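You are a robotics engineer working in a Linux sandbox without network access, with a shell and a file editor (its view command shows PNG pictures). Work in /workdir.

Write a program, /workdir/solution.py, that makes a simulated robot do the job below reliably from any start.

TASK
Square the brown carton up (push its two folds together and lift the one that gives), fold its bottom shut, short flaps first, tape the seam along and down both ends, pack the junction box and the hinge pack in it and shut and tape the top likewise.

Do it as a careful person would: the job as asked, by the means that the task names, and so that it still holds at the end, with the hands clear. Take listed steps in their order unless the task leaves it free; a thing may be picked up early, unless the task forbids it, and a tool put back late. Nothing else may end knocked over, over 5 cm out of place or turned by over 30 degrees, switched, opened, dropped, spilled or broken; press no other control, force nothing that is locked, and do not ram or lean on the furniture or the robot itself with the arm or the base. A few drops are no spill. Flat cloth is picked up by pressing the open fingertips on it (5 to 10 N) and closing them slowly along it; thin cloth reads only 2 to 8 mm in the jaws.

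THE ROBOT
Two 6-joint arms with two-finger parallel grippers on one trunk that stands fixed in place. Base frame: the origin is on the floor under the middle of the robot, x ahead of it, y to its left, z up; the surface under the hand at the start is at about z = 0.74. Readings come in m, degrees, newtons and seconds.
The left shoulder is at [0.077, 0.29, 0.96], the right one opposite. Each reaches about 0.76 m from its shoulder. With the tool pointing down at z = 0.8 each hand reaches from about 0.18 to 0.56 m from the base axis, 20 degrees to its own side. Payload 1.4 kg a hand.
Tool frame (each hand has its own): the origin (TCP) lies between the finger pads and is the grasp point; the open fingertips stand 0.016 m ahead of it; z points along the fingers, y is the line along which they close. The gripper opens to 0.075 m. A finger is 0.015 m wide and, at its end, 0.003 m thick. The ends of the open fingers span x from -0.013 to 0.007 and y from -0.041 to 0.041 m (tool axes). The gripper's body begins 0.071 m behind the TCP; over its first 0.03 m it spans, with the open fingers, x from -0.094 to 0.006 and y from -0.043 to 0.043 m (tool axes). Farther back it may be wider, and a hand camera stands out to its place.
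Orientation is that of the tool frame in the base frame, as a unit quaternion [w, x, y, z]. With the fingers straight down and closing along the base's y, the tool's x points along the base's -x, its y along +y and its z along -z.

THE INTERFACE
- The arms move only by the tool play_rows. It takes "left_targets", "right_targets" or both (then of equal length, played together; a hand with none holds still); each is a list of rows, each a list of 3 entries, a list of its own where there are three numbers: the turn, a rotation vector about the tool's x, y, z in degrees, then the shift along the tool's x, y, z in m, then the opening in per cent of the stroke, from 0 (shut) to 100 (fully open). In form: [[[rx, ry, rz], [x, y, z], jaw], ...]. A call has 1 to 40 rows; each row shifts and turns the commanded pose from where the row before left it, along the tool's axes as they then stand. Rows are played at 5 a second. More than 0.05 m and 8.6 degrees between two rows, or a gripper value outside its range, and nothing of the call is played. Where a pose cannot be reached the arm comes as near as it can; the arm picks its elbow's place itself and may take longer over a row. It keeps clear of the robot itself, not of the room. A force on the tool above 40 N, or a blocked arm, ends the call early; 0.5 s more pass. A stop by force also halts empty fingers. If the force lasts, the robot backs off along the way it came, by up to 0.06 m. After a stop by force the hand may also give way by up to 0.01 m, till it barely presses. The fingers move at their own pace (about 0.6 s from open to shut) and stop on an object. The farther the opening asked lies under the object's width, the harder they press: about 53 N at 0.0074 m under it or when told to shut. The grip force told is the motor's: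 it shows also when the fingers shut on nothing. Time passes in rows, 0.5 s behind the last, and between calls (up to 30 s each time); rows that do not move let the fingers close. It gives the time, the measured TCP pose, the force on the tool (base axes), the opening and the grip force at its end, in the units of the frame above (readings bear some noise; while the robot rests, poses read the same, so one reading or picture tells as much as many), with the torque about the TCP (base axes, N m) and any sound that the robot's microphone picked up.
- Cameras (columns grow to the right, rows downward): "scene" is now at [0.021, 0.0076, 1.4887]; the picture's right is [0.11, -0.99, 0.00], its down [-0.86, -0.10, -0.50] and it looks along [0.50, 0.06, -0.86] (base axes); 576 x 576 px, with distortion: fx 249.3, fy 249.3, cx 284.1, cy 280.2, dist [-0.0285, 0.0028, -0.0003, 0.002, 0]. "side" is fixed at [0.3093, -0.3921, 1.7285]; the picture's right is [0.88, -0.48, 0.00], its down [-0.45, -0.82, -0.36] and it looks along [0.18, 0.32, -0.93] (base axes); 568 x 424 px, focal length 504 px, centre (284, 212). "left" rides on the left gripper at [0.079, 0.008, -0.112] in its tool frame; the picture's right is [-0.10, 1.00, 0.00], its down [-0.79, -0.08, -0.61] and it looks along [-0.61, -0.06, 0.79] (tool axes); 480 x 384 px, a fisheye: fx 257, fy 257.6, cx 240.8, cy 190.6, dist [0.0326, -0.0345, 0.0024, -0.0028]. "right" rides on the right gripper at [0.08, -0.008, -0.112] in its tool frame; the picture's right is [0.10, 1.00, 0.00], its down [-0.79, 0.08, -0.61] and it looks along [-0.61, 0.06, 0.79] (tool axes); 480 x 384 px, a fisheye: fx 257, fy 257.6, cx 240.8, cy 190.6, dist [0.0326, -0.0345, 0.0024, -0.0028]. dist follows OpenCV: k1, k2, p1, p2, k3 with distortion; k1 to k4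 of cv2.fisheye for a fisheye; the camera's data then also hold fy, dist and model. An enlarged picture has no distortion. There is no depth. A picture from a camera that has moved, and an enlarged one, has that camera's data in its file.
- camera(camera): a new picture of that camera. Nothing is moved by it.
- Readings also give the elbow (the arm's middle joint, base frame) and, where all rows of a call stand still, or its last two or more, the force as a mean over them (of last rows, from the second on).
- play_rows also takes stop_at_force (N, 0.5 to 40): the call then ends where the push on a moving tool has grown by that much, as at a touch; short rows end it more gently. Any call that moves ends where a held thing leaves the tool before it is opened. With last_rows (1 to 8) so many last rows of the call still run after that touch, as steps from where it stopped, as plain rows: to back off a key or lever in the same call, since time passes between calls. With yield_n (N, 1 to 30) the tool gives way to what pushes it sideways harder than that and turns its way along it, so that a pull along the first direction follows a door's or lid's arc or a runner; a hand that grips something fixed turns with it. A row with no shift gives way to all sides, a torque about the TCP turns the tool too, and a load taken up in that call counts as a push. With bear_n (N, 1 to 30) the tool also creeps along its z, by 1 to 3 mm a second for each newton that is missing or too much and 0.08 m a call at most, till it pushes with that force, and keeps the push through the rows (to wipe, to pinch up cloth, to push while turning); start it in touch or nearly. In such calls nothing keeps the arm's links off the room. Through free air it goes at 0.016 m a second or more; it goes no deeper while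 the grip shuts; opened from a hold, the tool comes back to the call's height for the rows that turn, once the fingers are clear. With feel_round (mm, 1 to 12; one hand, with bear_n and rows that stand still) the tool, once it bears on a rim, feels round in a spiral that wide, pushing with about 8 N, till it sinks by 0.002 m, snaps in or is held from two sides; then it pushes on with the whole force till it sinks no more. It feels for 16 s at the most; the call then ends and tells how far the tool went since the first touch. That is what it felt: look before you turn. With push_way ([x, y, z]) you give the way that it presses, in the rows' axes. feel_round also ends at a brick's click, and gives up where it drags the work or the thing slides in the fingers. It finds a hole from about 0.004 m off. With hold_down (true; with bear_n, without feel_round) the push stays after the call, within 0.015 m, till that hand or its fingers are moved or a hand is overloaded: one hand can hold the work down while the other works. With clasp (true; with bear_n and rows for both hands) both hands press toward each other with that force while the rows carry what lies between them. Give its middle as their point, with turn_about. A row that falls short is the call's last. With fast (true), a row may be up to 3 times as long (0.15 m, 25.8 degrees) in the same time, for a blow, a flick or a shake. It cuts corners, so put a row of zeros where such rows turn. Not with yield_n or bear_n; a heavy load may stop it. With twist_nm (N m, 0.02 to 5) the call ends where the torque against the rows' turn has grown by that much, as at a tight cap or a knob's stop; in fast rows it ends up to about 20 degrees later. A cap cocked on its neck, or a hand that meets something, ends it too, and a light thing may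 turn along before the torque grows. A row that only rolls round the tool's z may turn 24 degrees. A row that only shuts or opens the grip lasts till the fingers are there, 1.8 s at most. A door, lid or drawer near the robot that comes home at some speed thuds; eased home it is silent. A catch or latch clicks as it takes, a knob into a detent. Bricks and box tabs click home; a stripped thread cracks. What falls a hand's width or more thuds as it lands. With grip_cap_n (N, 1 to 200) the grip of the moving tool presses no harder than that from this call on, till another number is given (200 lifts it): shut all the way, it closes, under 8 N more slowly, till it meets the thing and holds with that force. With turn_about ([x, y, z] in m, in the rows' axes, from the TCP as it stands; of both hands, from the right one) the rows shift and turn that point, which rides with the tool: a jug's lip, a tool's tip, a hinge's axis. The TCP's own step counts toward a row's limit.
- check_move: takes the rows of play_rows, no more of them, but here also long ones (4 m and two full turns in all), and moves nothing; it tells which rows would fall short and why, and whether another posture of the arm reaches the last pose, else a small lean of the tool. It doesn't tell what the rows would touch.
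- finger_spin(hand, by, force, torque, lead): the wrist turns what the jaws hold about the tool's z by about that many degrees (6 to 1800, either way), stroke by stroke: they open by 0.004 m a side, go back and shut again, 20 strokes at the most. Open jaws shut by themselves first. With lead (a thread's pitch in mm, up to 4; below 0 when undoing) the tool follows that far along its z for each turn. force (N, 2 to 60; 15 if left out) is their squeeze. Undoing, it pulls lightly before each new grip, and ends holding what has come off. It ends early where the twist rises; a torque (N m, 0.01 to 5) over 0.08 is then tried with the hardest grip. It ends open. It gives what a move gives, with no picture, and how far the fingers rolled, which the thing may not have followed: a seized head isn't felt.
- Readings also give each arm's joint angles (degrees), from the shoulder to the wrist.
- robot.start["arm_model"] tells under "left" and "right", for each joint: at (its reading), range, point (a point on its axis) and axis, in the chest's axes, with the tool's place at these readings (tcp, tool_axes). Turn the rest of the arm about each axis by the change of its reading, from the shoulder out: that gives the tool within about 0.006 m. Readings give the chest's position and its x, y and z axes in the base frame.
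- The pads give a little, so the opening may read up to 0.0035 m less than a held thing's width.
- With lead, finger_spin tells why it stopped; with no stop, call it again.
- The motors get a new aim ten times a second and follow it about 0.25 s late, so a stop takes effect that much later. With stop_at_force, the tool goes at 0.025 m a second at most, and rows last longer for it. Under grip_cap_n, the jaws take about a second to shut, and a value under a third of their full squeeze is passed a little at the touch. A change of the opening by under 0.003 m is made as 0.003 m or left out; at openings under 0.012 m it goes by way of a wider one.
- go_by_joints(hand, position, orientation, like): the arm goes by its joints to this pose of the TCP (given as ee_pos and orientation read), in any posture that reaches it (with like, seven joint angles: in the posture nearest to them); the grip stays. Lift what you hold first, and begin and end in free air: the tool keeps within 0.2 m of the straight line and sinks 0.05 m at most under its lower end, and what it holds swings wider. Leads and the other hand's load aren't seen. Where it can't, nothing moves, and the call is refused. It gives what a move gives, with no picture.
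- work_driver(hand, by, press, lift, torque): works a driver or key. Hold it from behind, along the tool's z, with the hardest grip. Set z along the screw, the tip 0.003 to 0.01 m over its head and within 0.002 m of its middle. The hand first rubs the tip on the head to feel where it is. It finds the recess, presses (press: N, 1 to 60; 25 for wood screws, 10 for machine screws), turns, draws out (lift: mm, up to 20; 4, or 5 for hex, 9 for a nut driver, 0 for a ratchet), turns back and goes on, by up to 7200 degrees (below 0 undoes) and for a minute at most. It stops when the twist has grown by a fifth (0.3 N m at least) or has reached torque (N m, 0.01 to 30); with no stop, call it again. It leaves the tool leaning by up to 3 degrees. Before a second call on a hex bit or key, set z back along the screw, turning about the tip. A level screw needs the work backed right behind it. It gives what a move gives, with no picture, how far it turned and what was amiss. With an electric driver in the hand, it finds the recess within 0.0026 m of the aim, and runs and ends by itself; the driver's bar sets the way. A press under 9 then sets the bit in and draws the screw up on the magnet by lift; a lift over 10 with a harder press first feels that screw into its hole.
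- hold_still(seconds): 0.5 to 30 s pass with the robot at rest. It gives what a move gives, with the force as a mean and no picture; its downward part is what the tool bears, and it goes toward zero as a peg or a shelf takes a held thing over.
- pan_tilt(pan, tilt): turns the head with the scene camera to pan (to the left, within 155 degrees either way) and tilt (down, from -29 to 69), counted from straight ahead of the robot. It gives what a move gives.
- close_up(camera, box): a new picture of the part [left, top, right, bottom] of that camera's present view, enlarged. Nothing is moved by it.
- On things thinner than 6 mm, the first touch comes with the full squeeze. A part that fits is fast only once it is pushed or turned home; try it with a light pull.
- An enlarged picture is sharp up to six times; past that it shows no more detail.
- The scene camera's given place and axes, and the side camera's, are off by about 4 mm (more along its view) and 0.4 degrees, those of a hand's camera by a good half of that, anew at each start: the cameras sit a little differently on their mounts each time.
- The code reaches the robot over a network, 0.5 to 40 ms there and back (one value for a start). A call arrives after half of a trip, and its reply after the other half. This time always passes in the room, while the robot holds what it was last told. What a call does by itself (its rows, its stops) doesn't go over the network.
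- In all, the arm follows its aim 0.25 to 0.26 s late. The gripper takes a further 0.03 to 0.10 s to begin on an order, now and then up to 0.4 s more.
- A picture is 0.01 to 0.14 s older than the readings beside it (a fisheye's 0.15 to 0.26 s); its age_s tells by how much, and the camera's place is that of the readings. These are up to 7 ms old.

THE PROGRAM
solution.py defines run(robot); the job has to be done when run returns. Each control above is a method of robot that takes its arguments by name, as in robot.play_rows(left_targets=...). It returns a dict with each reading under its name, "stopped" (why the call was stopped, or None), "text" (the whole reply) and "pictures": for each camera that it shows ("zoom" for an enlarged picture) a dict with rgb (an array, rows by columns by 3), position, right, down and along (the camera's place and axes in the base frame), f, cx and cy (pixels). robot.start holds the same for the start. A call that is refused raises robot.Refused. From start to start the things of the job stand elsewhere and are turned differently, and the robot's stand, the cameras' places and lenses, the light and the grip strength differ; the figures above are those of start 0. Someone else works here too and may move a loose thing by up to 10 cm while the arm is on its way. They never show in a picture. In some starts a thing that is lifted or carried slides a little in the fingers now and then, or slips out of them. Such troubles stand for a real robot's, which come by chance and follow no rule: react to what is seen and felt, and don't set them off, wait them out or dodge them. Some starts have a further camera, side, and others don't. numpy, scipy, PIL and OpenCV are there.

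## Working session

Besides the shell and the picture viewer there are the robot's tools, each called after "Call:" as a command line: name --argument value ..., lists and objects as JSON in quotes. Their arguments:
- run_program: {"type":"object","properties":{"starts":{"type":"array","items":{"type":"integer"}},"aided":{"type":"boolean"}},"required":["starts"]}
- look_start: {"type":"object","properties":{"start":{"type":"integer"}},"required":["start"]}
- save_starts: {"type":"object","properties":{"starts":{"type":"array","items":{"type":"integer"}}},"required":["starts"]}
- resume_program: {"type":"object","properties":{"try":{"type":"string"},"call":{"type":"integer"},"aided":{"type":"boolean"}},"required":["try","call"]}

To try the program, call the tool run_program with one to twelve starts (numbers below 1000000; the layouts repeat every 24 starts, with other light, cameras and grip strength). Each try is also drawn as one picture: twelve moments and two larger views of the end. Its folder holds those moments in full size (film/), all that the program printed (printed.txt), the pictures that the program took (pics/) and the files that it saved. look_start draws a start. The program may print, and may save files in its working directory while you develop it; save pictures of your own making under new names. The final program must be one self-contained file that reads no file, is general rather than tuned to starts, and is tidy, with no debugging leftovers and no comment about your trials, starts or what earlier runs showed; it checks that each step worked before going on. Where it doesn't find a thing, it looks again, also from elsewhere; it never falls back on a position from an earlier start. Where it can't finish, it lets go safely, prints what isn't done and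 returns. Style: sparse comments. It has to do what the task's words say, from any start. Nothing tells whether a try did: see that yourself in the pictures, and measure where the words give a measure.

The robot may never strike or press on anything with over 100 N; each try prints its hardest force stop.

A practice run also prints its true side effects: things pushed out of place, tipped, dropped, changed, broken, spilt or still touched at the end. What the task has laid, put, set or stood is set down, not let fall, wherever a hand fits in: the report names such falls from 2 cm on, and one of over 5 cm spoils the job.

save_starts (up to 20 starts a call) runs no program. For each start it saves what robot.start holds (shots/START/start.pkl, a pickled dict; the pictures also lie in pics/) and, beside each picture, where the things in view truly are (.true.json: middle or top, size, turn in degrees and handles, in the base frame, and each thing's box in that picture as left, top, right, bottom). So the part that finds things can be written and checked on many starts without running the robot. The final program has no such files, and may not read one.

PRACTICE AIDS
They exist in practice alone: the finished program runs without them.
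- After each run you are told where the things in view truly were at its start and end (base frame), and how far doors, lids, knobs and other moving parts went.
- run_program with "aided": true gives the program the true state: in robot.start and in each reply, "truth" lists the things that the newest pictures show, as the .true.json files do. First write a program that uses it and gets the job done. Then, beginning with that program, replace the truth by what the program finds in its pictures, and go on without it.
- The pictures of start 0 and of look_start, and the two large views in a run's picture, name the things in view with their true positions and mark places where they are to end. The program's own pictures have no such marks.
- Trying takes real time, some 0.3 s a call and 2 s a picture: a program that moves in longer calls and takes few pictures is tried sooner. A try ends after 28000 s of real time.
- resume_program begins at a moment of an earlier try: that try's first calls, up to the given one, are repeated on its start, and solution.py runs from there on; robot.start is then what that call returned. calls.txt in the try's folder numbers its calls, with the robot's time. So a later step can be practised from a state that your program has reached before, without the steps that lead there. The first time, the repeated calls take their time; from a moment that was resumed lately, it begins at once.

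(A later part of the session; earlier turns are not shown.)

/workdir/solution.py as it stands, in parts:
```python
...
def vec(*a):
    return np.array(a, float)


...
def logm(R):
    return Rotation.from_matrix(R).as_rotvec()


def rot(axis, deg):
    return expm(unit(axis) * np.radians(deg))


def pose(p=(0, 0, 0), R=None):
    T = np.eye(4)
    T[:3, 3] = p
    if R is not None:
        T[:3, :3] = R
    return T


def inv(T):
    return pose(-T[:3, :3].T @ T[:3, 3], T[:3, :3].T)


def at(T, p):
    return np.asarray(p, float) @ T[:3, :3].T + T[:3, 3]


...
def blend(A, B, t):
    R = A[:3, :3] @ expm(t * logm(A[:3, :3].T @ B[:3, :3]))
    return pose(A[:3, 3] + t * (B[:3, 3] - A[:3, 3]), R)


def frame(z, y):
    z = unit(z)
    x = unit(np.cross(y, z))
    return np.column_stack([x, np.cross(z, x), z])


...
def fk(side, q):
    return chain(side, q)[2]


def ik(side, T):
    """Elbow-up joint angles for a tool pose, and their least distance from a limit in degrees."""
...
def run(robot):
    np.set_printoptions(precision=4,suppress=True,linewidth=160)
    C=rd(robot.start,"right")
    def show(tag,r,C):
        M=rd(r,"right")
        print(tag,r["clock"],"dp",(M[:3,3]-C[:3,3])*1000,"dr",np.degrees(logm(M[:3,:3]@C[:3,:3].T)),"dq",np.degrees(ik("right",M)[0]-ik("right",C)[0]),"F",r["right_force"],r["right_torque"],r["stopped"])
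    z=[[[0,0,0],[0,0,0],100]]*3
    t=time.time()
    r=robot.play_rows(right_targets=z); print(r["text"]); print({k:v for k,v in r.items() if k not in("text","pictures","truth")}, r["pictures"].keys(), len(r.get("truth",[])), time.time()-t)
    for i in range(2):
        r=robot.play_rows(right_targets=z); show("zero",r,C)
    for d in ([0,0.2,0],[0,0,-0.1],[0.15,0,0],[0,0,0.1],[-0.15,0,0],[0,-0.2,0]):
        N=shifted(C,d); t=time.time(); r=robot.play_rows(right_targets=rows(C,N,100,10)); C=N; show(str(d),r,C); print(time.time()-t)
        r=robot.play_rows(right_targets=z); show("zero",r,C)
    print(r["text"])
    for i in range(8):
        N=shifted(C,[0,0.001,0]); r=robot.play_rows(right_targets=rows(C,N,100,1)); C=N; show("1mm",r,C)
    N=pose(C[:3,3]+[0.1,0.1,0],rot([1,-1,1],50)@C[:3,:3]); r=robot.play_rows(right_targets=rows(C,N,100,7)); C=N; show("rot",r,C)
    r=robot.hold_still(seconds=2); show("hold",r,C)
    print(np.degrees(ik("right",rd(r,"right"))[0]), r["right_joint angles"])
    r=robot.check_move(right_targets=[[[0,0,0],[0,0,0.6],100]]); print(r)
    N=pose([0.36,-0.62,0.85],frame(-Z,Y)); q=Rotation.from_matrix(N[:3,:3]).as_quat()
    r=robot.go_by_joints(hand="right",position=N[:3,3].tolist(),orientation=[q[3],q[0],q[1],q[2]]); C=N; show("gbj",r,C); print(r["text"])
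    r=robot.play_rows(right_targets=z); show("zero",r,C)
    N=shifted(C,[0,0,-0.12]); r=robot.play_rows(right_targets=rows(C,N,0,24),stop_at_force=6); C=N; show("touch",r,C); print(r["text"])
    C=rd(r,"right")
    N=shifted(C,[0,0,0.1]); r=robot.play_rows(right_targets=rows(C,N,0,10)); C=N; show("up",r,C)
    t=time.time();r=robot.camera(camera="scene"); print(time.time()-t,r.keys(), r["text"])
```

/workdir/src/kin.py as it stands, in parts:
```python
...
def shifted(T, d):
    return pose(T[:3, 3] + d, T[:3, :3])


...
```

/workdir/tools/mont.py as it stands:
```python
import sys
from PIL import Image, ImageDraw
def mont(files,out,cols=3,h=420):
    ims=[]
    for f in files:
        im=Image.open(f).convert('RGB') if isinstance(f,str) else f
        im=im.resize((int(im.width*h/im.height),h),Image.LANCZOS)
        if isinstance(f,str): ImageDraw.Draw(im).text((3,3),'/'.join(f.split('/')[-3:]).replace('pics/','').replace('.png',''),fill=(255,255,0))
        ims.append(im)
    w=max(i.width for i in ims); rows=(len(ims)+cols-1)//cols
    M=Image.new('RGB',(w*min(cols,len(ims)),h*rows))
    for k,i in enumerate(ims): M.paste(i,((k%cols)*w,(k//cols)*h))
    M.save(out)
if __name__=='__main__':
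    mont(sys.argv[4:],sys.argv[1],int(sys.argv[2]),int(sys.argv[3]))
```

```bash
cd /workdir && grep -v "^left_\|^chest\|^head" runs/004_start0/printed.txt | cut -c1-900 | head -75
```

```text
clock: 1.1
right_ee_pos: [0.307, -0.5407, 0.9532]
right_orientation: [0.001, 0.007, 1.0, -0.008]
right_force: [-0.2, 0.3, 0.2]
right_mean force: [0.26, -0.12, 0.06]
right_torque: [-0.01, 0.03, -0.04]
right_opening: 0.0749
right_finger_force: 0.1
right_joint angles: [-39.4, 23.0, 0.0, 82.9, 73.4, 90.6, -38.6]
right_elbow: [0.1549, -0.378, 1.203]
right joints allow a turn about the tool's z of: [160.0, -80.0]
{'stopped': None, 'clock': 1.1, 'left_ee_pos': [0.3037, 0.1401, 0.9744], 'left_orientation': [0.003, 0.006, 1.0, 0.004], 'left_force': [-0.6, -0.1, 0.5], 'left_mean force': [-0.31, 0.13, -0.28], 'left_torque': [0.0, 0.0, -0.02], 'left_opening': 0.0749, 'left_finger_force': 0.2, 'left_joint angles': [29.4, 12.5, 0.0, 91.9, 75.6, 90.5, 28.7], 'left_elbow': [0.1269, 0.2621, 1.218], 'right_ee_pos': [0.307, -0.5407, 0.9532], 'right_orientation': [0.001, 0.007, 1.0, -0.008], 'right_force': [-0.2, 0.3, 0.2], 'right_mean force': [0.26, -0.12, 0.06], 'right_torque': [-0.01, 0.03, -0.04], 'right_opening': 0.0749, 'right_finger_force': 0.1, 'right_joint angles': [-39.4, 23.0, 0.0, 82.9, 73.4, 90.6, -38.6], 'right_elbow': [0.1549, -0.378, 1.203], "right joints allow a turn about the tool's z of": [160.0, -80.0], 'chest position': [0.0, -0.0001, 0.9601], 'chest axes': [[1.0, 0.0, 0.0], [0.0, 1.0, 0.0
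zero 2.2 dp [-0.1 -0.1  0.1] dr [ 0.0001 -0.0009 -0.1146] dq [-0.0316  0.0092 -0.0358  0.0269  0.0003  0.083 ] F [-0.2, 0.0, 0.2] [0.01, -0.03, 0.02] None
zero 3.4 dp [-0.1 -0.1  0.1] dr [ 0.0001 -0.0009 -0.1146] dq [-0.0316  0.0092 -0.0358  0.0269  0.0003  0.083 ] F [0.1, -0.3, 0.5] [0.01, 0.02, 0.01] None
[0, 0.2, 0] 5.9 dp [ 2.1  0.2 -1.5] dr [0.9205 0.8049 1.0258] dq [-0.2063  1.2984 -0.9466  0.5577 -0.8005 -1.2352] F [3.6, -0.7, 1.2] [0.01, 0.05, 0.05] None
1.186269998550415
zero 7.0 dp [ 2.1  0.7 -1.5] dr [0.6921 0.7998 0.2234] dq [-0.1044  1.2754 -0.921   0.5263 -0.5792 -0.33  ] F [3.0, -1.4, 0.4] [0.07, 0.04, 0.02] None
[0, 0, -0.1] 9.5 dp [1.9 0.7 4.9] dr [ 0.5706 -0.3454  0.2325] dq [-0.1284 -0.4454 -0.792   0.9668 -0.6136 -0.357 ] F [-0.4, -0.5, 1.5] [0.04, 0.03, 0.01] None
1.2423779964447021
zero 10.6 dp [4.  0.4 4.6] dr [ 0.4526 -0.9176  0.237 ] dq [-0.1092 -0.5226 -0.7242  0.3934 -0.5737 -0.3397] F [0.3, 0.2, 2.2] [0.03, 0.05, 0.07] None
[0.15, 0, 0] 13.1 dp [3.  0.1 3.8] dr [ 0.4483 -1.6041  0.357 ] dq [-0.1419 -1.1524  0.8241 -1.2352 -0.5964 -0.4889] F [-3.7, -0.2, -0.3] [0.06, -0.02, 0.04] None
1.3741977214813232
zero 14.2 dp [-0.5  0.3  4.2] dr [ 0.6825 -0.8044  0.2363] dq [-0.2282 -1.156   0.8615 -0.4503 -0.7558 -0.4571] F [-4.7, 0.2, -0.2] [0.01, -0.01, 0.03] None
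[0, 0, 0.1] 16.8 dp [ 1.8  0.1 -3.3] dr [ 0.5707 -0.3463  0.1179] dq [-0.1803  0.0475  0.6132 -0.9582 -0.6009 -0.2947] F [-2.4, -0.5, -1.2] [0.0, -0.03, -0.01] None
1.2094011306762695
zero 17.9 dp [-0.3  0.4 -2.8] dr [0.6887 0.2269 0.228 ] dq [-0.1795  0.1495  0.4251 -0.2918 -0.6662 -0.407 ] F [-3.5, -0.2, -1.1] [0.0, -0.04, 0.02] None
[-0.15, 0, 0] 20.4 dp [ 0.4  3.2 -1.2] dr [ 0.694   1.0243 -0.3513] dq [ 0.2603  1.0575 -0.7043  0.7587 -0.5597  0.6084] F [2.7, -0.7, 0.8] [0.04, -0.01, -0.06] None
1.2119839191436768
zero 21.5 dp [ 1.8  3.2 -1.6] dr [ 0.6918  0.6815 -0.234 ] dq [ 0.2892  1.0498 -0.6689  0.3894 -0.5999  0.5215] F [3.1, 0.0, 1.7] [0.0, 0.01, -0.07] None
[0, -0.2, 0] 24.0 dp [-0.7  1.6  1.1] dr [-0.6899 -0.576  -0.9126] dq [ 0.1204 -1.1173  1.2285 -0.9807  0.1889  1.0296] F [-3.1, 2.6, -1.1] [0.02, -0.01, -0.07] None
1.2305705547332764
zero 25.1 dp [-2.1  2.6  1.4] dr [-0.3445 -0.2317 -0.5714] dq [ 0.1089 -1.0856  1.1668 -0.4703  0.1301  0.6784] F [-2.4, 3.4, -1.3] [-0.03, 0.04, -0.07] None
clock: 25.1
right_ee_pos: [0.305, -0.538, 0.9545]
right_orientation: [0.003, 0.011, 1.0, -0.011]
right_force: [-2.4, 3.4, -1.3]
right_mean force: [-3.0, 2.72, -1.42]
right_torque: [-0.03, 0.04, -0.07]
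right_opening: 0.0749
right_finger_force: 0.1
right_joint angles: [-39.2, 21.9, 0.0, 84.1, 72.9, 90.8, -38.1]
right_elbow: [0.1517, -0.3751, 1.2049]
right joints allow a turn about the tool's z of: [160.0, -80.0]
1mm 25.8 dp [-1.8  1.9  1.7] dr [-0.3446 -0.2308 -0.4568] dq [ 0.0661 -0.9449  0.9006 -0.346   0.129   0.5211] F [-2.8, 2.6, -1.9] [-0.05, -0.02, -0.01] None
1mm 26.6 dp [-1.8  0.8  1.8] dr [-0.3446 -0.2308 -0.4568] dq [-0.0642 -0.7854  0.6539 -0.2602  0.1275  0.3907] F [-2.9, 2.3, -0.9] [-0.01, -0.01, -0.03] None
1mm 27.3 dp [-1.6 -0.4  1.9] dr [-0.3446 -0.2308 -0.4568] dq [-0.1874 -0.5761  0.3383 -0.1553  0.126   0.2675] F [-1.7, 1.6, -1.0] [-0.04, 0.02, -0.04] None
1mm 28.0 dp [-1.2 -0.9  1.9] dr [-0.3448 -0.2298 -0.3422] dq [-0.1979 -0.4454  0.1553 -0.1037  0.1256  0.1425] F [-1.0, -0.4, -1.0] [-0.02, 0.0, -0.03] None
1mm 28.7 dp [-0.9 -1.4  1.8] dr [-0.3449 -0.2289 -0.2277] dq [-0.2184 -0.3321  0.0196 -0.0821  0.125   0.0074] F [-0.1, 0.2, -0.2] [-0.02, 0.02, 0.0] None
1mm 29.4 dp [-0.9 -2.3  1.8] dr [-0.3449 -0.2289 -0.2277] dq [-0.3264 -0.2029 -0.1607 -0.0321  0.1238 -0.1007] F [-0.7, -0.3, 0.1] [-0.01, -0.03, 0.0] None
1mm 30.1 dp [-0.8 -3.2  1.8] dr [-0.4594 -0.2282 -0.2278] dq [-0.3851 -0.125  -0.2675 -0.075   0.2133 -0.1606] F [-1.3, 0.5, 0.2] [-0.03, -0.01, 0.0] None
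1mm 30.8 dp [-0.5 -3.9  1.8] dr [-0.4594 -0.2282 -0.2278] dq [-0.4409  0.0282 -0.4806 -0.0155  0.2132 -0.2164] F [0.3, -1.2, 0.7] [0.02, 0.04, -0.02] None
rot 32.7 dp [-5.9 -4.4 -0.2] dr [-1.3887  1.323  -1.4533] dq [-0.3665 -1.0203  1.0041 -0.543   1.8648  1.445 ] F [-2.8, 1.8, -1.3] [-0.02, 0.03, -0.02] None
hold 35.2 dp [-3.7 -2.2  1.3] dr [-0.7875  0.2931 -0.799 ] dq [-0.2976 -1.0297  0.938  -0.5186  0.8107  0.6701] F [-3.4, 3.0, -0.9] [-0.05, 0.05, -0.03] None
[-33.1642  25.4049  -7.7902  73.1292 -39.1862 -61.8262] [-33.2, 25.4, 0.0, 82.2, 73.2, 50.8, -62.0]
{'stopped': None, 'text': 'right hand would fall short: row 1 (row 1: joint 2 at its end (1 is at the shoulder); short by 0.038 m and 0.0 degrees; no clear posture reaches the last pose from here)', 'right hand would fall short': 'row 1 (row 1: joint 2 at its end (1 is at the shoulder); short by 0.038 m and 0.0 degrees; no clear posture reaches the last pose from here)', 'truth': [{'name': 'junction box', 'centre': [0.461, 0.146, 0.761], 'size': [0.102, 0.054, 0.042], 'yaw': 44.0, 'tilt': 0, 'foot_top_z': [0.74, 0.782]}, {'name': 'brown carton inside', 'top': [0.42, -0.111, 0.813], 'size': [0.188, 0.128], 'yaw': -97.0}, {'name': 'hinge pack', 'centre': [0.564, 0.109, 0.757], 'size': [0.085, 0.05, 0.034], 'yaw': 101.0, 'tilt': 0, 'foot_top_z': [0.74, 0.774]}, {'name': 'red tape gun', 'centre': [0.483, -0.47, 0.769], 'size': [0.307, 0.125, 0.058], 'yaw': -24.0, 'tilt': 0, 'foot_top_z': [0.
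gbj 36.2 dp [-3.1  7.8 -5.6] dr [ 3.6691 -1.0319  1.3759] dq [-0.6663  0.0471  1.1092  0.6688 -3.3465 -2.0961] F [-4.0, 2.3, -2.0] [0.03, -0.01, 0.02] None
clock: 36.2
right_ee_pos: [0.3569, -0.6122, 0.8444]
right_orientation: [0.009, -0.012, 0.999, 0.032]
right_force: [-4.0, 2.3, -2.0]
right_torque: [0.03, -0.01, 0.02]
right_opening: 0.0749
right_finger_force: 0.1
right_joint angles: [-43.6, 49.5, 0.0, 64.9, 67.4, 86.6, -45.0]
right_elbow: [0.2199, -0.4521, 1.131]
zero 37.4 dp [-3.6  2.4 -1.9] dr [1.0313 0.3438 0.1146] dq [-0.2616  0.0143  0.4818  0.4609 -0.5156 -0.3805] F [-2.5, 1.7, -0.6] [0.03, 0.0, 0.05] None
touch 42.9 dp [ 2.8 -5.1 27.9] dr [-0.8021 -0.9167  0.2292] dq [-0.2203 -3.212  -0.8433  2.838  -0.0442 -0.449 ] F [1.2, 1.0, 3.2] [0.0, 0.04, -0.01] stopped in row 24 (right hand): the force on the tool changed by as much as was asked; the commanded pose now lies on the row's line, as far along as the tool got
clock: 42.9
right_ee_pos: [0.3628, -0.6251, 0.7579]
right_orientation: [0.008, -0.002, 1.0, -0.007]
right_force: [1.2, 1.0, 3.2]
right_torque: [0.0, 0.04, -0.01]
right_opening: 0.0
right_finger_force: 41.0
right_joint angles: [-43.1, 56.9, 0.0, 71.6, 50.3, 90.0, -43.4]
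```

```bash
cd /workdir && cat > src/bot.py <<'EOF'


import re
SIDES = ("left", "right")


class Halt(Exception):
    pass


class Bot:
    def __init__(self, robot):
        self.robot = robot
        self.last = robot.start
        self.cmd = {s: self.read(s) for s in SIDES}
        self.jaw = {s: 100.0 for s in SIDES}

    def read(self, side):
        w, x, y, z = self.last[side + "_orientation"]
        return pose(self.last[side + "_ee_pos"], Rotation.from_quat([x, y, z, w]).as_matrix())

    def opening(self, side):
        return self.last[side + "_opening"]

    def force(self, side):
        return vec(*self.last.get(side + "_mean force", self.last[side + "_force"]))

    def line(self, side, *goals, speed=0.12, spin=35, start=None):
        path, A = [], self.cmd[side] if start is None else start
        for B in goals:
            n = int(np.ceil(max(np.linalg.norm(B[:3, 3] - A[:3, 3]) / (0.2 * speed),
                                np.degrees(np.linalg.norm(logm(A[:3, :3].T @ B[:3, :3]))) / (0.2 * spin), 1)))
            path += [blend(A, B, (i + 1) / n) for i in range(n)]
            A = B
        return path

    def swing(self, side, B, start=None):
        A = self.cmd[side] if start is None else start
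        qa, qb = ik(side, A)[0], ik(side, B)[0]
        for n in range(1, 200):
            path = [A] + [fk(side, qa + (qb - qa) * (i + 1) / n) for i in range(n - 1)] + [B]
            steps = [inv(P) @ Q for P, Q in zip(path, path[1:])]
            if all(np.linalg.norm(D[:3, 3]) < 0.04 and np.linalg.norm(logm(D[:3, :3])) < 0.14 for D in steps):
                break
        return path[1:]

    def play(self, left=None, right=None, jaws=None, rest=0, **options):
        paths = {s: list(p) for s, p in zip(SIDES, (left, right)) if p is not None}
        for s, value in (jaws or {}).items():
            self.jaw[s] = float(value)
            paths.setdefault(s, [self.cmd[s]])
        n = max(map(len, paths.values())) + rest
        for s, p in paths.items():
            p += [p[-1]] * (n - len(p))
            m = min(ik(s, T)[1] for T in p)
            if m < 0:
                print("!! limit", s, round(m, 1), np.degrees(min((ik(s, T) for T in p), key=lambda a: a[1])[0]).round(0))
        for first in range(0, n, 40):
            args = {}
            for s, p in paths.items():
                part = [self.cmd[s]] + p[first:first + 40]
                steps = [inv(P) @ Q for P, Q in zip(part, part[1:])]
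                args[s + "_targets"] = [[np.degrees(logm(D[:3, :3])).tolist(), D[:3, 3].tolist(), self.jaw[s]] for D in steps]
            self.last = self.robot.play_rows(**args, **options)
            why = self.last["stopped"]
            row = re.search(r"row (\d+)", why or "")
            end = min(first + (int(row.group(1)) if row else 40), n) - 1
            for s, p in paths.items():
                self.cmd[s] = p[end]
            self.after()
            if why:
                print("!! stopped", why)
                return False
        return True

    def after(self):
        pass

    def go(self, side, *goals, jaw=None, speed=0.12, spin=35, **options):
        return self.play(**{side: self.line(side, *goals, speed=speed, spin=spin)}, jaws=None if jaw is None else {side: jaw}, **options)

    def grip(self, side, jaw, **options):
        return self.play(jaws={side: jaw}, rest=2, **options)

    def settle(self, side, goal, rounds=2):
        for _ in range(rounds):
            error = ik(side, goal)[0] - ik(side, self.read(side))[0]
            self.go(side, fk(side, ik(side, self.cmd[side])[0] + error), rest=1)
EOF
cat > src/dev.py <<'EOF'


import pickle, time, os, json
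np.set_printoptions(precision=4, suppress=True, linewidth=200)


def project(cam, P):
    d = np.asarray(P, float) - cam["position"]
    x, y, z = d @ cam["right"], d @ cam["down"], d @ cam["along"]
    if cam.get("model") == "fisheye":
        r = np.hypot(x, y) + 1e-12
        t = np.arctan2(r, z)
        k = cam["dist"]
        s = t * (1 + k[0] * t ** 2 + k[1] * t ** 4 + k[2] * t ** 6 + k[3] * t ** 8) / r
        x, y = x * s, y * s
    else:
        x, y = x / z, y / z
        if cam.get("model") == "radial":
            k1, k2, p1, p2, k3 = cam["dist"]
            r = x * x + y * y
            s = 1 + k1 * r + k2 * r * r + k3 * r ** 3
            x, y = x * s + 2 * p1 * x * y + p2 * (r + 2 * x * x), y * s + p1 * (r + 2 * y * y) + 2 * p2 * x * y
    return np.stack([cam["cx"] + cam["f"] * x, cam["cy"] + cam.get("fy", cam["f"]) * y], -1)


class Counter:
    def __init__(self, robot, n):
        self._r, self.n, self.start, self.Refused = robot, n, robot.start, robot.Refused

    def __getattr__(self, name):
        f = getattr(self._r, name)
        def call(**k):
            self.n += 1
            return f(**k)
        return call


class Dev(Bot):
    def __init__(self, robot):
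        st = globals().get("RESUME")
        Bot.__init__(self, Counter(robot, st["n"] if st else 0))
        self.log, self.truth, self.cams = [], {}, {}
        if st:
            self.cmd = {s: np.array(v) for s, v in st["cmd"].items()}
            self.jaw = st["jaw"]
            self.truth = st["truth"]
        self.note(robot.start)

    def note(self, r):
        self.fresh = set()
        for t in r.get("truth", []) or []:
            n = t["name"].replace("brown carton ", "")
            self.truth[n] = t
            self.fresh.add(n)

    def after(self):
        self.note(self.last)
        self.log.append(dict(n=self.robot.n, cmd={s: T.tolist() for s, T in self.cmd.items()}, jaw=dict(self.jaw), truth=dict(self.truth), fresh=list(self.fresh),
                             r={k: v for k, v in self.last.items() if k not in ("pictures", "truth")}))
        pickle.dump(self.log, open("log.pkl", "wb"))
        extra = [l for l in self.last["text"].split("\n") if not re.match(r"(left|right)[_ ](ee_pos|orientation|force|mean force|torque|opening|finger_force|joint|elbow)|chest|head|clock|stopped in", l)]
        if extra:
            print("   >>", self.robot.n, extra)

    def show(self, tag, *sides):
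        print(f"[{self.robot.n}] {tag} t={self.last['clock']}", end="")
        for s in sides:
            M, C = self.read(s), self.cmd[s]
            print(f" {s[0].upper()}: p", M[:3, 3].round(3), "dp", ((M[:3, 3] - C[:3, 3]) * 1000).round(0), "dq", np.degrees(ik(s, M)[0] - ik(s, C)[0]).round(1),
                  "F", self.force(s).round(1), "M", self.last[s + "_torque"], "op", self.opening(s), end="")
        print()

    def carton(self):
        T = self.truth
        f = lambda n: (("%d" if n in self.fresh else "(%d)") % T[n]["now"]) if n in T else "?"
        c = T.get("inside", {})
        print("     walls", f("left wall"), f("right wall"), f("back wall"), "| bot LRFB", *[f(s + " bottom flap") for s in ("left", "right", "front", "back")],
              "| top", *[f(s + " top flap") for s in ("left", "right", "front", "back")], "|", c.get("top"), c.get("yaw"),
              *([T["brown carton"]["centre"], T["brown carton"]["tilt"]] if "brown carton" in self.fresh else []))

    def zoom(self, cam, P, size):
        if cam not in self.cams or cam in SIDES:
            self.cams[cam] = {k: v for k, v in self.robot.camera(camera=cam)["pictures"][cam].items()}
        c = self.cams[cam]
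        u = project(c, P)
        h = size / 2 * c["f"] / ((np.asarray(P) - c["position"]) @ c["along"])
        H, W = c["rgb"].shape[:2]
        box = [max(0, u[0] - h), max(0, u[1] - h), min(W, u[0] + h), min(H, u[1] + h)]
        try:
            r = self.robot.close_up(camera=cam, box=[int(round(v)) for v in box])
        except self.robot.Refused as e:
            print("zoom refused", e); return
        self.note(r)
        r["pictures"]["zoom"]["rgb"]
        return r["pictures"]["zoom"]

    def head(self, P):
        d = np.asarray(P) - vec(0, 0, 1.5)
        self.last = self.robot.pan_tilt(pan=float(np.degrees(np.arctan2(d[1], d[0]))), tilt=float(min(68, np.degrees(np.arctan2(-d[2], np.hypot(*d[:2]))))))
        self.cams.pop("scene", None)
        self.after()


def down(yaw=0, lean=0, toward=None):
    """Tool pointing down, camera toward the robot at yaw 0; leaned by `lean` degrees toward a heading."""
    h = yaw if toward is None else toward
    return rot(rot(Z, h) @ Y, -lean) @ rot(Z, yaw) @ frame(-Z, Y)
EOF
cat > tools/mk.py <<'EOF'
#!/usr/bin/env python3
"""mk.py exp.py [run_dir call]: builds solution.py for an experiment"""
import sys,pickle,glob
src=''.join(open(f'/workdir/src/{n}.py').read() for n in ('kin','bot','dev'))
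if len(sys.argv)>2:
    d=glob.glob(f'/workdir/runs/{sys.argv[2]}*')[0]
    log=pickle.load(open(glob.glob(d+'/**/log.pkl',recursive=True)[0],'rb')); n=int(sys.argv[3])
    e=[l for l in log if l['n']<=n][-1]
    src+='\nRESUME='+repr(dict(n=n,cmd=e['cmd'],jaw=e['jaw'],truth=e['truth']))+'\n'
open('/workdir/solution.py','w').write(src+open(sys.argv[1]).read())
EOF
chmod +x tools/mk.py
cat > tools/ortho.py <<'EOF'
import sys,json,numpy as np,cv2
exec(''.join(open(f'/workdir/src/{n}.py').read() for n in ('kin','bot','dev')))
def load(f):
    c={k:(np.array(v) if isinstance(v,list) else v) for k,v in json.load(open(f.replace('.png','.json'))).items()}
    c['rgb']=cv2.imread(f)[:,:,::-1].copy(); return c
def ortho(c,T,xr,yr,res=0.0004,grid=0.01):
    xs=np.arange(xr[0],xr[1],res); ys=np.arange(yr[1],yr[0],-res)
    G=np.stack(list(np.meshgrid(xs,ys))+[np.zeros((len(ys),len(xs)))],-1)
    uv=project(c,at(T,G)).astype(np.float32)
    im=cv2.remap(c['rgb'],uv[...,0],uv[...,1],cv2.INTER_CUBIC)[:,:,::-1].copy()
    if grid:
        for x in np.arange(np.ceil(xr[0]/grid),xr[1]/grid)*grid:
            for y in np.arange(np.ceil(yr[0]/grid),yr[1]/grid)*grid:
                cv2.circle(im,(int(round((x-xr[0])/res)),int(round((yr[1]-y)/res))),1,(255,255,255),-1)
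            if round(x/grid)%2==0: cv2.putText(im,'%d'%round(x*1000),(int((x-xr[0])/res)-8,12),0,0.35,(0,255,255))
        for y in np.arange(np.ceil(yr[0]/grid),yr[1]/grid)*grid:
            if round(y/grid)%2==0: cv2.putText(im,'%d'%round(y*1000),(0,int((yr[1]-y)/res)+4),0,0.35,(0,255,255))
    return im
EOF
python3 - <<'EOF'
exec(open('/workdir/tools/ortho.py').read())
c=load('/workdir/runs/003_start0/pics/003_zoom.png')
ims=[ortho(c,pose([0.391,-0.448,z],rot(Z,-7)),(-0.09,0.27),(-0.1,0.09),0.0004) for z in (0.795,0.783)]
cv2.imwrite('/workdir/v/a.png',np.vstack(ims))
EOF
```

```text
(no output)
```

View /workdir/v/a.png

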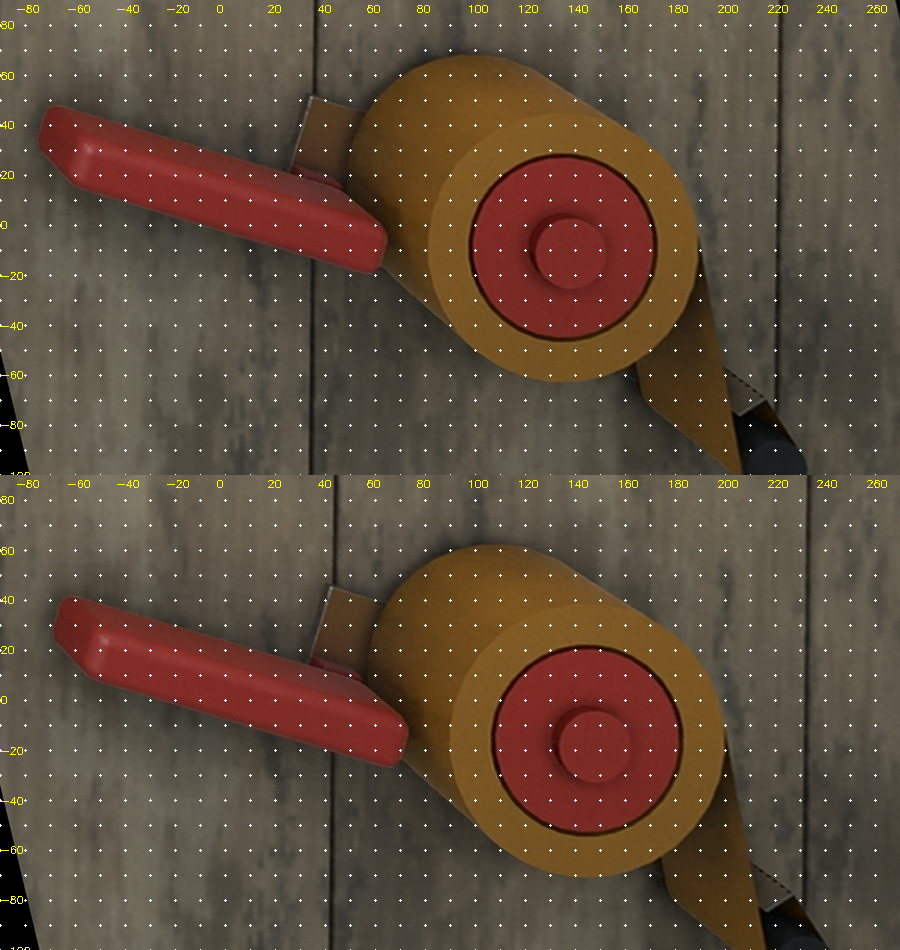

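```bash
cd /workdir && cat > exp/e2.py <<'EOF'

def run(robot):
    b=Dev(robot)
    g=b.truth["red tape gun"]; H=vec(*g["handles"][0]); yaw=g["yaw"]; G=pose(H,rot(Z,yaw))
    b.play(left=b.swing("left",pose([0.3,0.35,1.0],down(0))))
    # hand camera over the nose
    for p,R in (((0.55,-0.50,0.84),down(-24,10)),((0.60,-0.47,0.84),down(-90,20,-24)),((0.57,-0.56,0.84),down(40,20,-24))):
        b.go("right",pose(p,R))
        b.zoom("right",at(G,[0.22,-0.03,0]),0.16)
    T=pose(at(G,[0.03,0,0]),down(yaw))
    b.go("right",shifted(T,[0,0,0.1]),T,jaw=70); b.settle("right",T); b.show("at","right")
    b.grip("right",0); b.show("grip","right"); K=inv(b.read("right"))@G
    b.go("right",shifted(T,[0,0,0.1]),rest=3); b.show("lift","right"); print(b.truth["red tape gun"],b.fresh)
    b.go("right",pose([0.3,-0.2,1.05],down(50)),rest=3); b.show("lift","right"); print(b.truth["red tape gun"],b.fresh)
    for R in (rot(Z,70),rot(Z,70)@rot(X,-40),rot(Z,70)@rot(X,-70), rot(Z,40)@rot(X,80)):
        N=pose([0.36,-0.15,1.1],R)@inv(K)
        if ik("right",N)[1]<0: print("skip",np.degrees(ik("right",N)[0])); continue
        b.play(right=b.swing("right",N),rest=3); b.show("show","right"); print(b.truth["red tape gun"],b.fresh)
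        b.zoom("scene",at(b.read("right")@K,[0.1,0,0]),0.36)
        b.zoom("scene",at(b.read("right")@K,[0.22,-0.03,0]),0.16)
EOF
tools/mk.py exp/e2.py
```

```text
(no output)
```

Call:
run_program --starts '[0]' --aided true

```text
start 0: the program ran to its end; ended at 28 s after 23 calls; force stops 0; side effects: tape gun is still touched; picture: runs/005_start0/film.png
truly, at the start (base frame, m): junction box middle [0.461, 0.146, 0.761], turned 44.0 degrees; brown carton inside top [0.42, -0.111, 0.813], turned -97.0 degrees; hinge pack middle [0.564, 0.109, 0.757], turned 101.0 degrees; red tape gun middle [0.483, -0.47, 0.769], turned -24.0 degrees; brown carton left bottom flap middle [0.386, -0.077, 0.748], turned to 0.0 degrees (shut 90.0, open 0.0); brown carton right bottom flap middle [0.361, -0.275, 0.744], turned to -0.0 degrees (shut 90.0, open 0.0); brown carton front bottom flap middle [0.378, -0.106, 0.741], turned to 0.0 degrees (shut 90.0, open 0.0); brown carton right wall middle [0.438, -0.285, 0.744], turned to 2.0 degrees (shut 90.0, open 0.0); brown carton left wall middle [0.463, -0.086, 0.748], turned to 2.0 degrees (shut 90.0, open 0.0); brown carton back bottom flap middle [0.361, -0.245, 0.75], turned to 0.0 degrees (shut 90.0, open 0.0); brown carton back wall middle [0.442, -0.255, 0.75], turned to 178.0 degrees (shut 90.0, open 0.0); brown carton back top flap middle [0.522, -0.265, 0.75], turned to 0.0 degrees (shut 90.0, open 0.0); brown carton left top flap middle [0.54, -0.096, 0.748], turned to 0.0 degrees (shut 90.0, open 0.0); brown carton front top flap middle [0.54, -0.126, 0.741], turned to 0.0 degrees (shut 90.0, open 0.0)
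truly, at the end (base frame, m): junction box middle [0.461, 0.146, 0.761], turned 44.0 degrees; brown carton inside top [0.42, -0.111, 0.813], turned -97.0 degrees; hinge pack middle [0.564, 0.109, 0.757], turned 101.0 degrees; red tape gun middle [0.4, -0.121, 1.032], turned 64.0 degrees; brown carton back bottom flap middle [0.361, -0.245, 0.75], turned to 0.0 degrees (shut 90.0, open 0.0); brown carton back wall middle [0.442, -0.255, 0.75], turned to 178.0 degrees (shut 90.0, open 0.0); brown carton front bottom flap middle [0.378, -0.106, 0.741], turned to 0.0 degrees (shut 90.0, open 0.0); brown carton left bottom flap middle [0.386, -0.077, 0.748], turned to 0.0 degrees (shut 90.0, open 0.0); brown carton left wall middle [0.463, -0.086, 0.748], turned to 2.0 degrees (shut 90.0, open 0.0); brown carton back top flap middle [0.522, -0.265, 0.75], turned to 0.0 degrees (shut 90.0, open 0.0); brown carton left top flap middle [0.54, -0.096, 0.748], turned to 0.0 degrees (shut 90.0, open 0.0); brown carton front top flap middle [0.54, -0.126, 0.741], turned to 0.0 degrees (shut 90.0, open 0.0)
truly, parts that move: brown carton left bottom flap turns from 90 (shut) to 0 (open) degrees: 0 at the start, 0 to 0 on the way, 0 at the end; brown carton right bottom flap turns from 90 (shut) to 0 (open) degrees: -0 at the start, -0 to -0 on the way, -0 at the end; brown carton front bottom flap turns from 90 (shut) to 0 (open) degrees: 0 at the start, 0 to 0 on the way, 0 at the end; brown carton right wall turns from 90 (shut) to 0 (open) degrees: 2 at the start, 2 to 2 on the way, 2 at the end; brown carton left wall turns from 90 (shut) to 0 (open) degrees: 2 at the start, 2 to 2 on the way, 2 at the end; brown carton back bottom flap turns from 90 (shut) to 0 (open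) degrees: 0 at the start, 0 to 0 on the way, 0 at the end; brown carton back wall turns from 90 (shut) to 0 (open) degrees: 178 at the start, 178 to 178 on the way, 178 at the end; brown carton back top flap turns from 90 (shut) to 0 (open) degrees: 0 at the start, 0 to 0 on the way, 0 at the end
, 0.125, 0.058], 'yaw': -22.0, 'tilt': 6, 'foot_top_z': [0.804, 0.892], 'handles': [[0.362, -0.444, 0.857]]} {'hinge pack', 'back top flap', 'front bottom flap', 'left top flap', 'right wall', 'right top flap', 'right bottom flap', 'back wall', 'left wall', 'left bottom flap', 'junction box', 'red tape gun', 'inside', 'back bottom flap', 'front top flap'}
!! limit right -4.1 [ 26.   8. -10.  92.  -0. -24.]
   >> 16 ['right hand out of reach, approached as far as the arm can: row 13 (row 13: joint 4 at its end (1 is at the shoulder); short by 0.005 m and 1.0 degrees)']
[16] lift t=23.8 R: p [ 0.294 -0.249  1.019] dp [ -7. -49. -31.] dq [-10.   -3.1  11.3  -4.8   0.1   0.2] F [-0.1 -0.5 -5.1] M [-0.27, 0.15, -0.04] op 0.0218
{'name': 'red tape gun', 'centre': [0.329, -0.198, 1.013], 'size': [0.307, 0.125, 0.058], 'yaw': 41.0, 'tilt': 4, 'foot_top_z': [0.972, 1.054], 'handles': [[0.269, -0.272, 1.019]]} {'hinge pack', 'front bottom flap', 'back top flap', 'left top flap', 'right wall', 'back wall', 'right bottom flap', 'right top flap', 'left wall', 'left bottom flap', 'junction box', 'red tape gun', 'inside', 'back bottom flap', 'front top flap'}
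skip [ 34.1628  44.2573 -76.2392 121.1096  -0.4452 -35.3481]
!! limit right -1.6 [ 30.   9. -11.  90.   6. -24.]
[17] show t=26.1 R: p [ 0.366 -0.182  1.066] dp [ -5. -64. -34.] dq [-8.6 -4.9 12.2 -1.9 -2.8  1.2] F [-2.5 -3.  -6.2] M [-0.27, 0.18, -0.02] op 0.0218
{'name': 'red tape gun', 'centre': [0.382, -0.124, 1.049], 'size': [0.307, 0.125, 0.058], 'yaw': 62.0, 'tilt': 36, 'foot_top_z': [0.977, 1.121], 'handles': [[0.351, -0.213, 1.066]]} {'hinge pack', 'front bottom flap', 'back top flap', 'left top flap', 'right wall', 'back wall', 'right bottom flap', 'right top flap', 'left wall', 'left bottom flap', 'junction box', 'red tape gun', 'inside', 'back bottom flap', 'front top flap'}
[21] show t=28.1 R: p [ 0.377 -0.176  1.058] dp [  6. -57. -42.] dq [-8.1 -0.6  6.3  3.3 -4.   3.4] F [ 1.4  3.4 -3. ] M [-0.25, 0.22, 0.03] op 0.0218
{'name': 'red tape gun', 'centre': [0.4, -0.121, 1.032], 'size': [0.307, 0.125, 0.058], 'yaw': 64.0, 'tilt': 65, 'foot_top_z': [0.946, 1.119], 'handles': [[0.366, -0.206, 1.059]]} {'hinge pack', 'front bottom flap', 'back top flap', 'left top flap', 'right wall', 'back wall', 'right bottom flap', 'right top flap', 'left wall', 'left bottom flap', 'junction box', 'red tape gun', 'inside', 'back bottom flap', 'front top flap'}
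skip [  8.835   69.4195 -76.2392 167.2219 -58.3108 -72.8316]
```

```bash
cd /workdir && cut -c1-230 runs/005_start0/printed.txt | head -6; ls runs/005_start0 runs/005_start0/pics | grep -v json | tr '\n' ' '; python3 tools/mont.py v/a.png 3 480 runs/005_start0/pics/*zoom.png
```

```text
!! limit right -6.8 [-22.  76. -76.  80.   0.   2.]
   >> 2 ["right hand out of reach, approached as far as the arm can: row 12 (row 12: the arm can't take that pose from this posture; short by 0.019 m and 2.0 degrees)"]
!! limit right -6.3 [-22.  76. -76.  79.  -0.   8.]
!! limit right -4.3 [-22.  77. -76.  70.   1.  -1.]
[13] at t=17.2 R: p [ 0.422 -0.46   0.769] dp [-20.  -9.  15.] dq [-1.8 -5.2  6.1 -1.4  0.3 -3.5] F [-3.4  0.6  0.2] M [0.0, -0.02, -0.01] op 0.053
[14] grip t=18.6 R: p [ 0.422 -0.461  0.769] dp [-20. -10.  15.] dq [-1.8 -4.9  5.6 -1.   0.7 -3.1] F [-4.2  1.3  1. ] M [-0.02, 0.05, -0.07] op 0.0218
runs/005_start0: calls.txt film film.png log.pkl pics printed.txt solution.py  runs/005_start0/pics: 000_left.png 000_right.png 000_scene.png 000_side.png 003_right.png 004_zoom.png 007_right.png 008_zoom.png 010_right.png 011_zoom.png 022_scene.png 023_zoom.png 024_zoom.png 026_zoom.png 027_zoom.png 
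```

View /workdir/v/a.png

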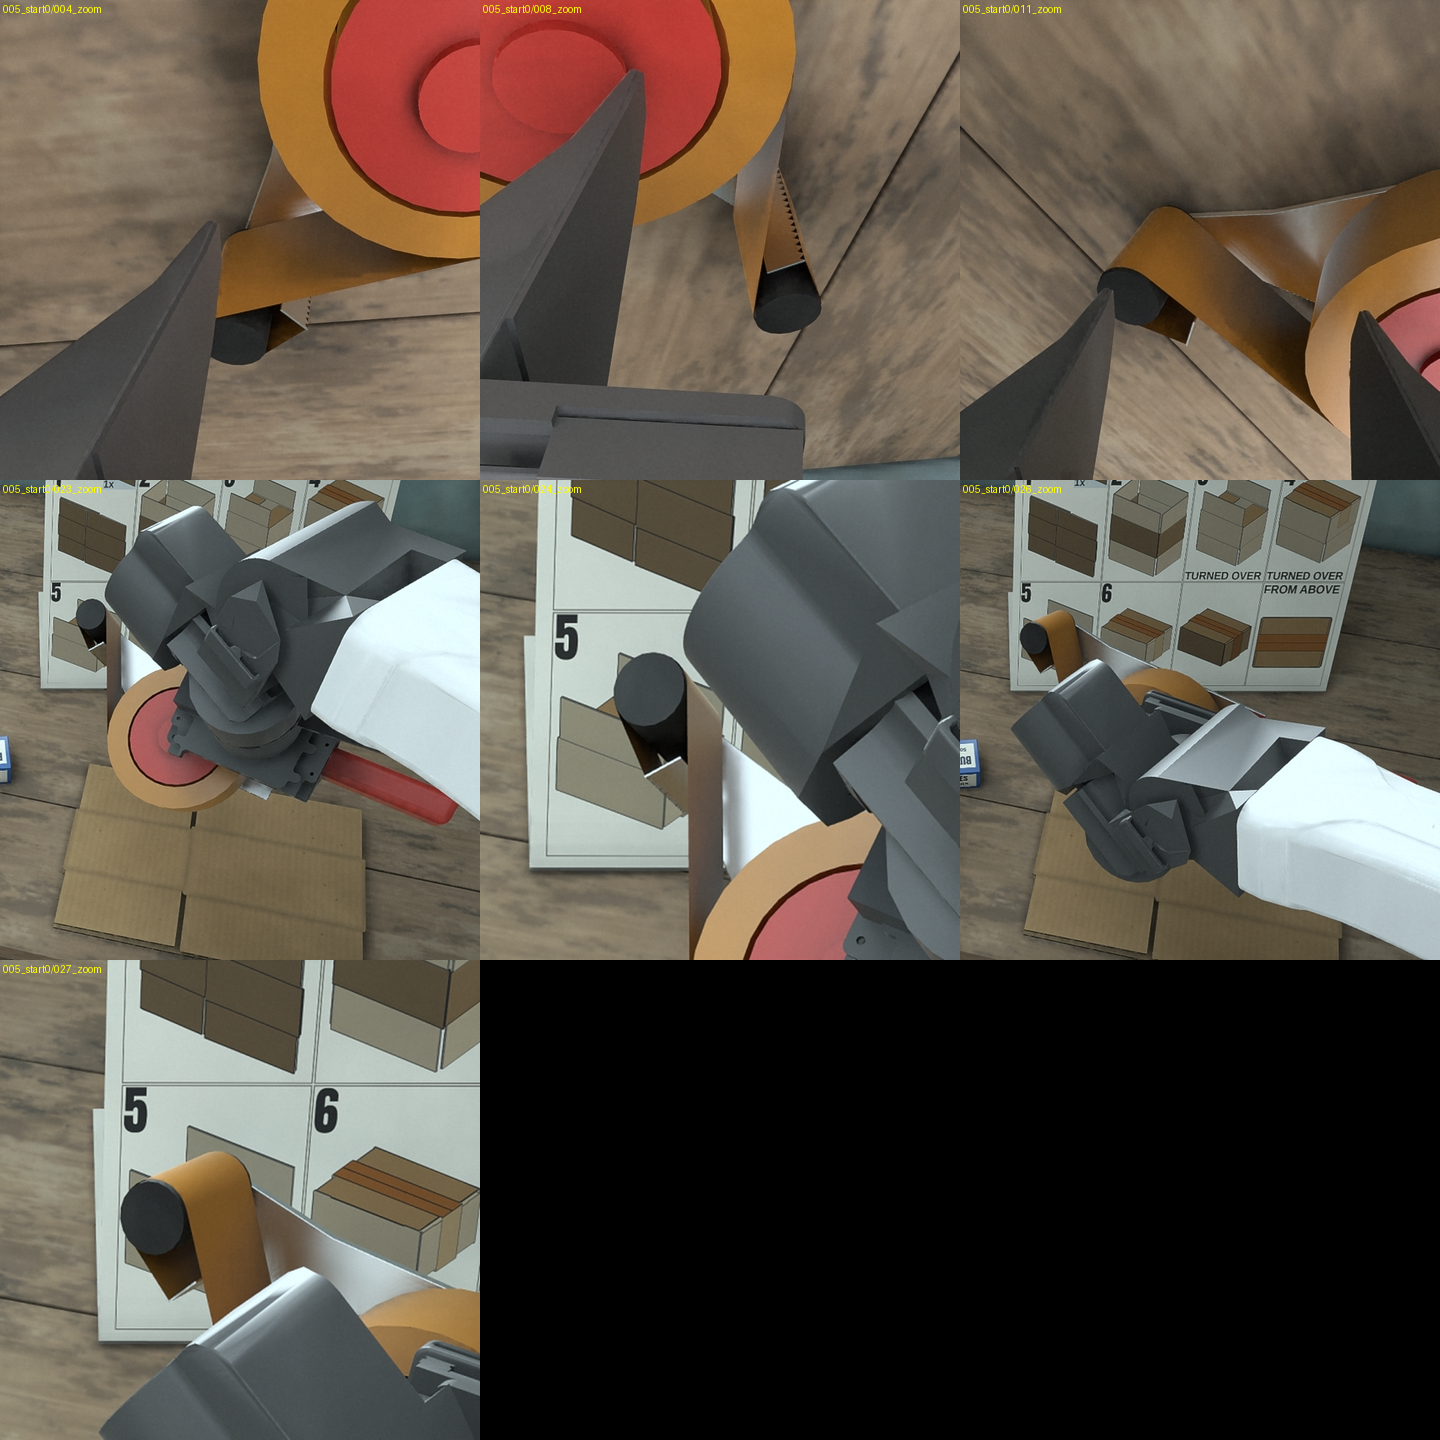

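```bash
cd /workdir && python3 - <<'EOF'
exec(open('/workdir/tools/ortho.py').read())
c=load('/workdir/runs/003_start0/pics/003_zoom.png')
a=ortho(c,pose([0.391,-0.448,0.793],rot(Z,-24)),(0.06,0.27),(-0.06,0.09),0.0003)
ims=[a]
for n in ('004','008','011'):
    c=load(f'/workdir/runs/005_start0/pics/{n}_zoom.png')
    ims.append(ortho(c,pose([0.391,-0.448,0.793],rot(Z,-24)),(0.06,0.27),(-0.06,0.09),0.0003))
cv2.imwrite('/workdir/v/a.png',np.vstack([np.hstack(ims[:2]),np.hstack(ims[2:])]))
EOF
```

```text
(no output)
```

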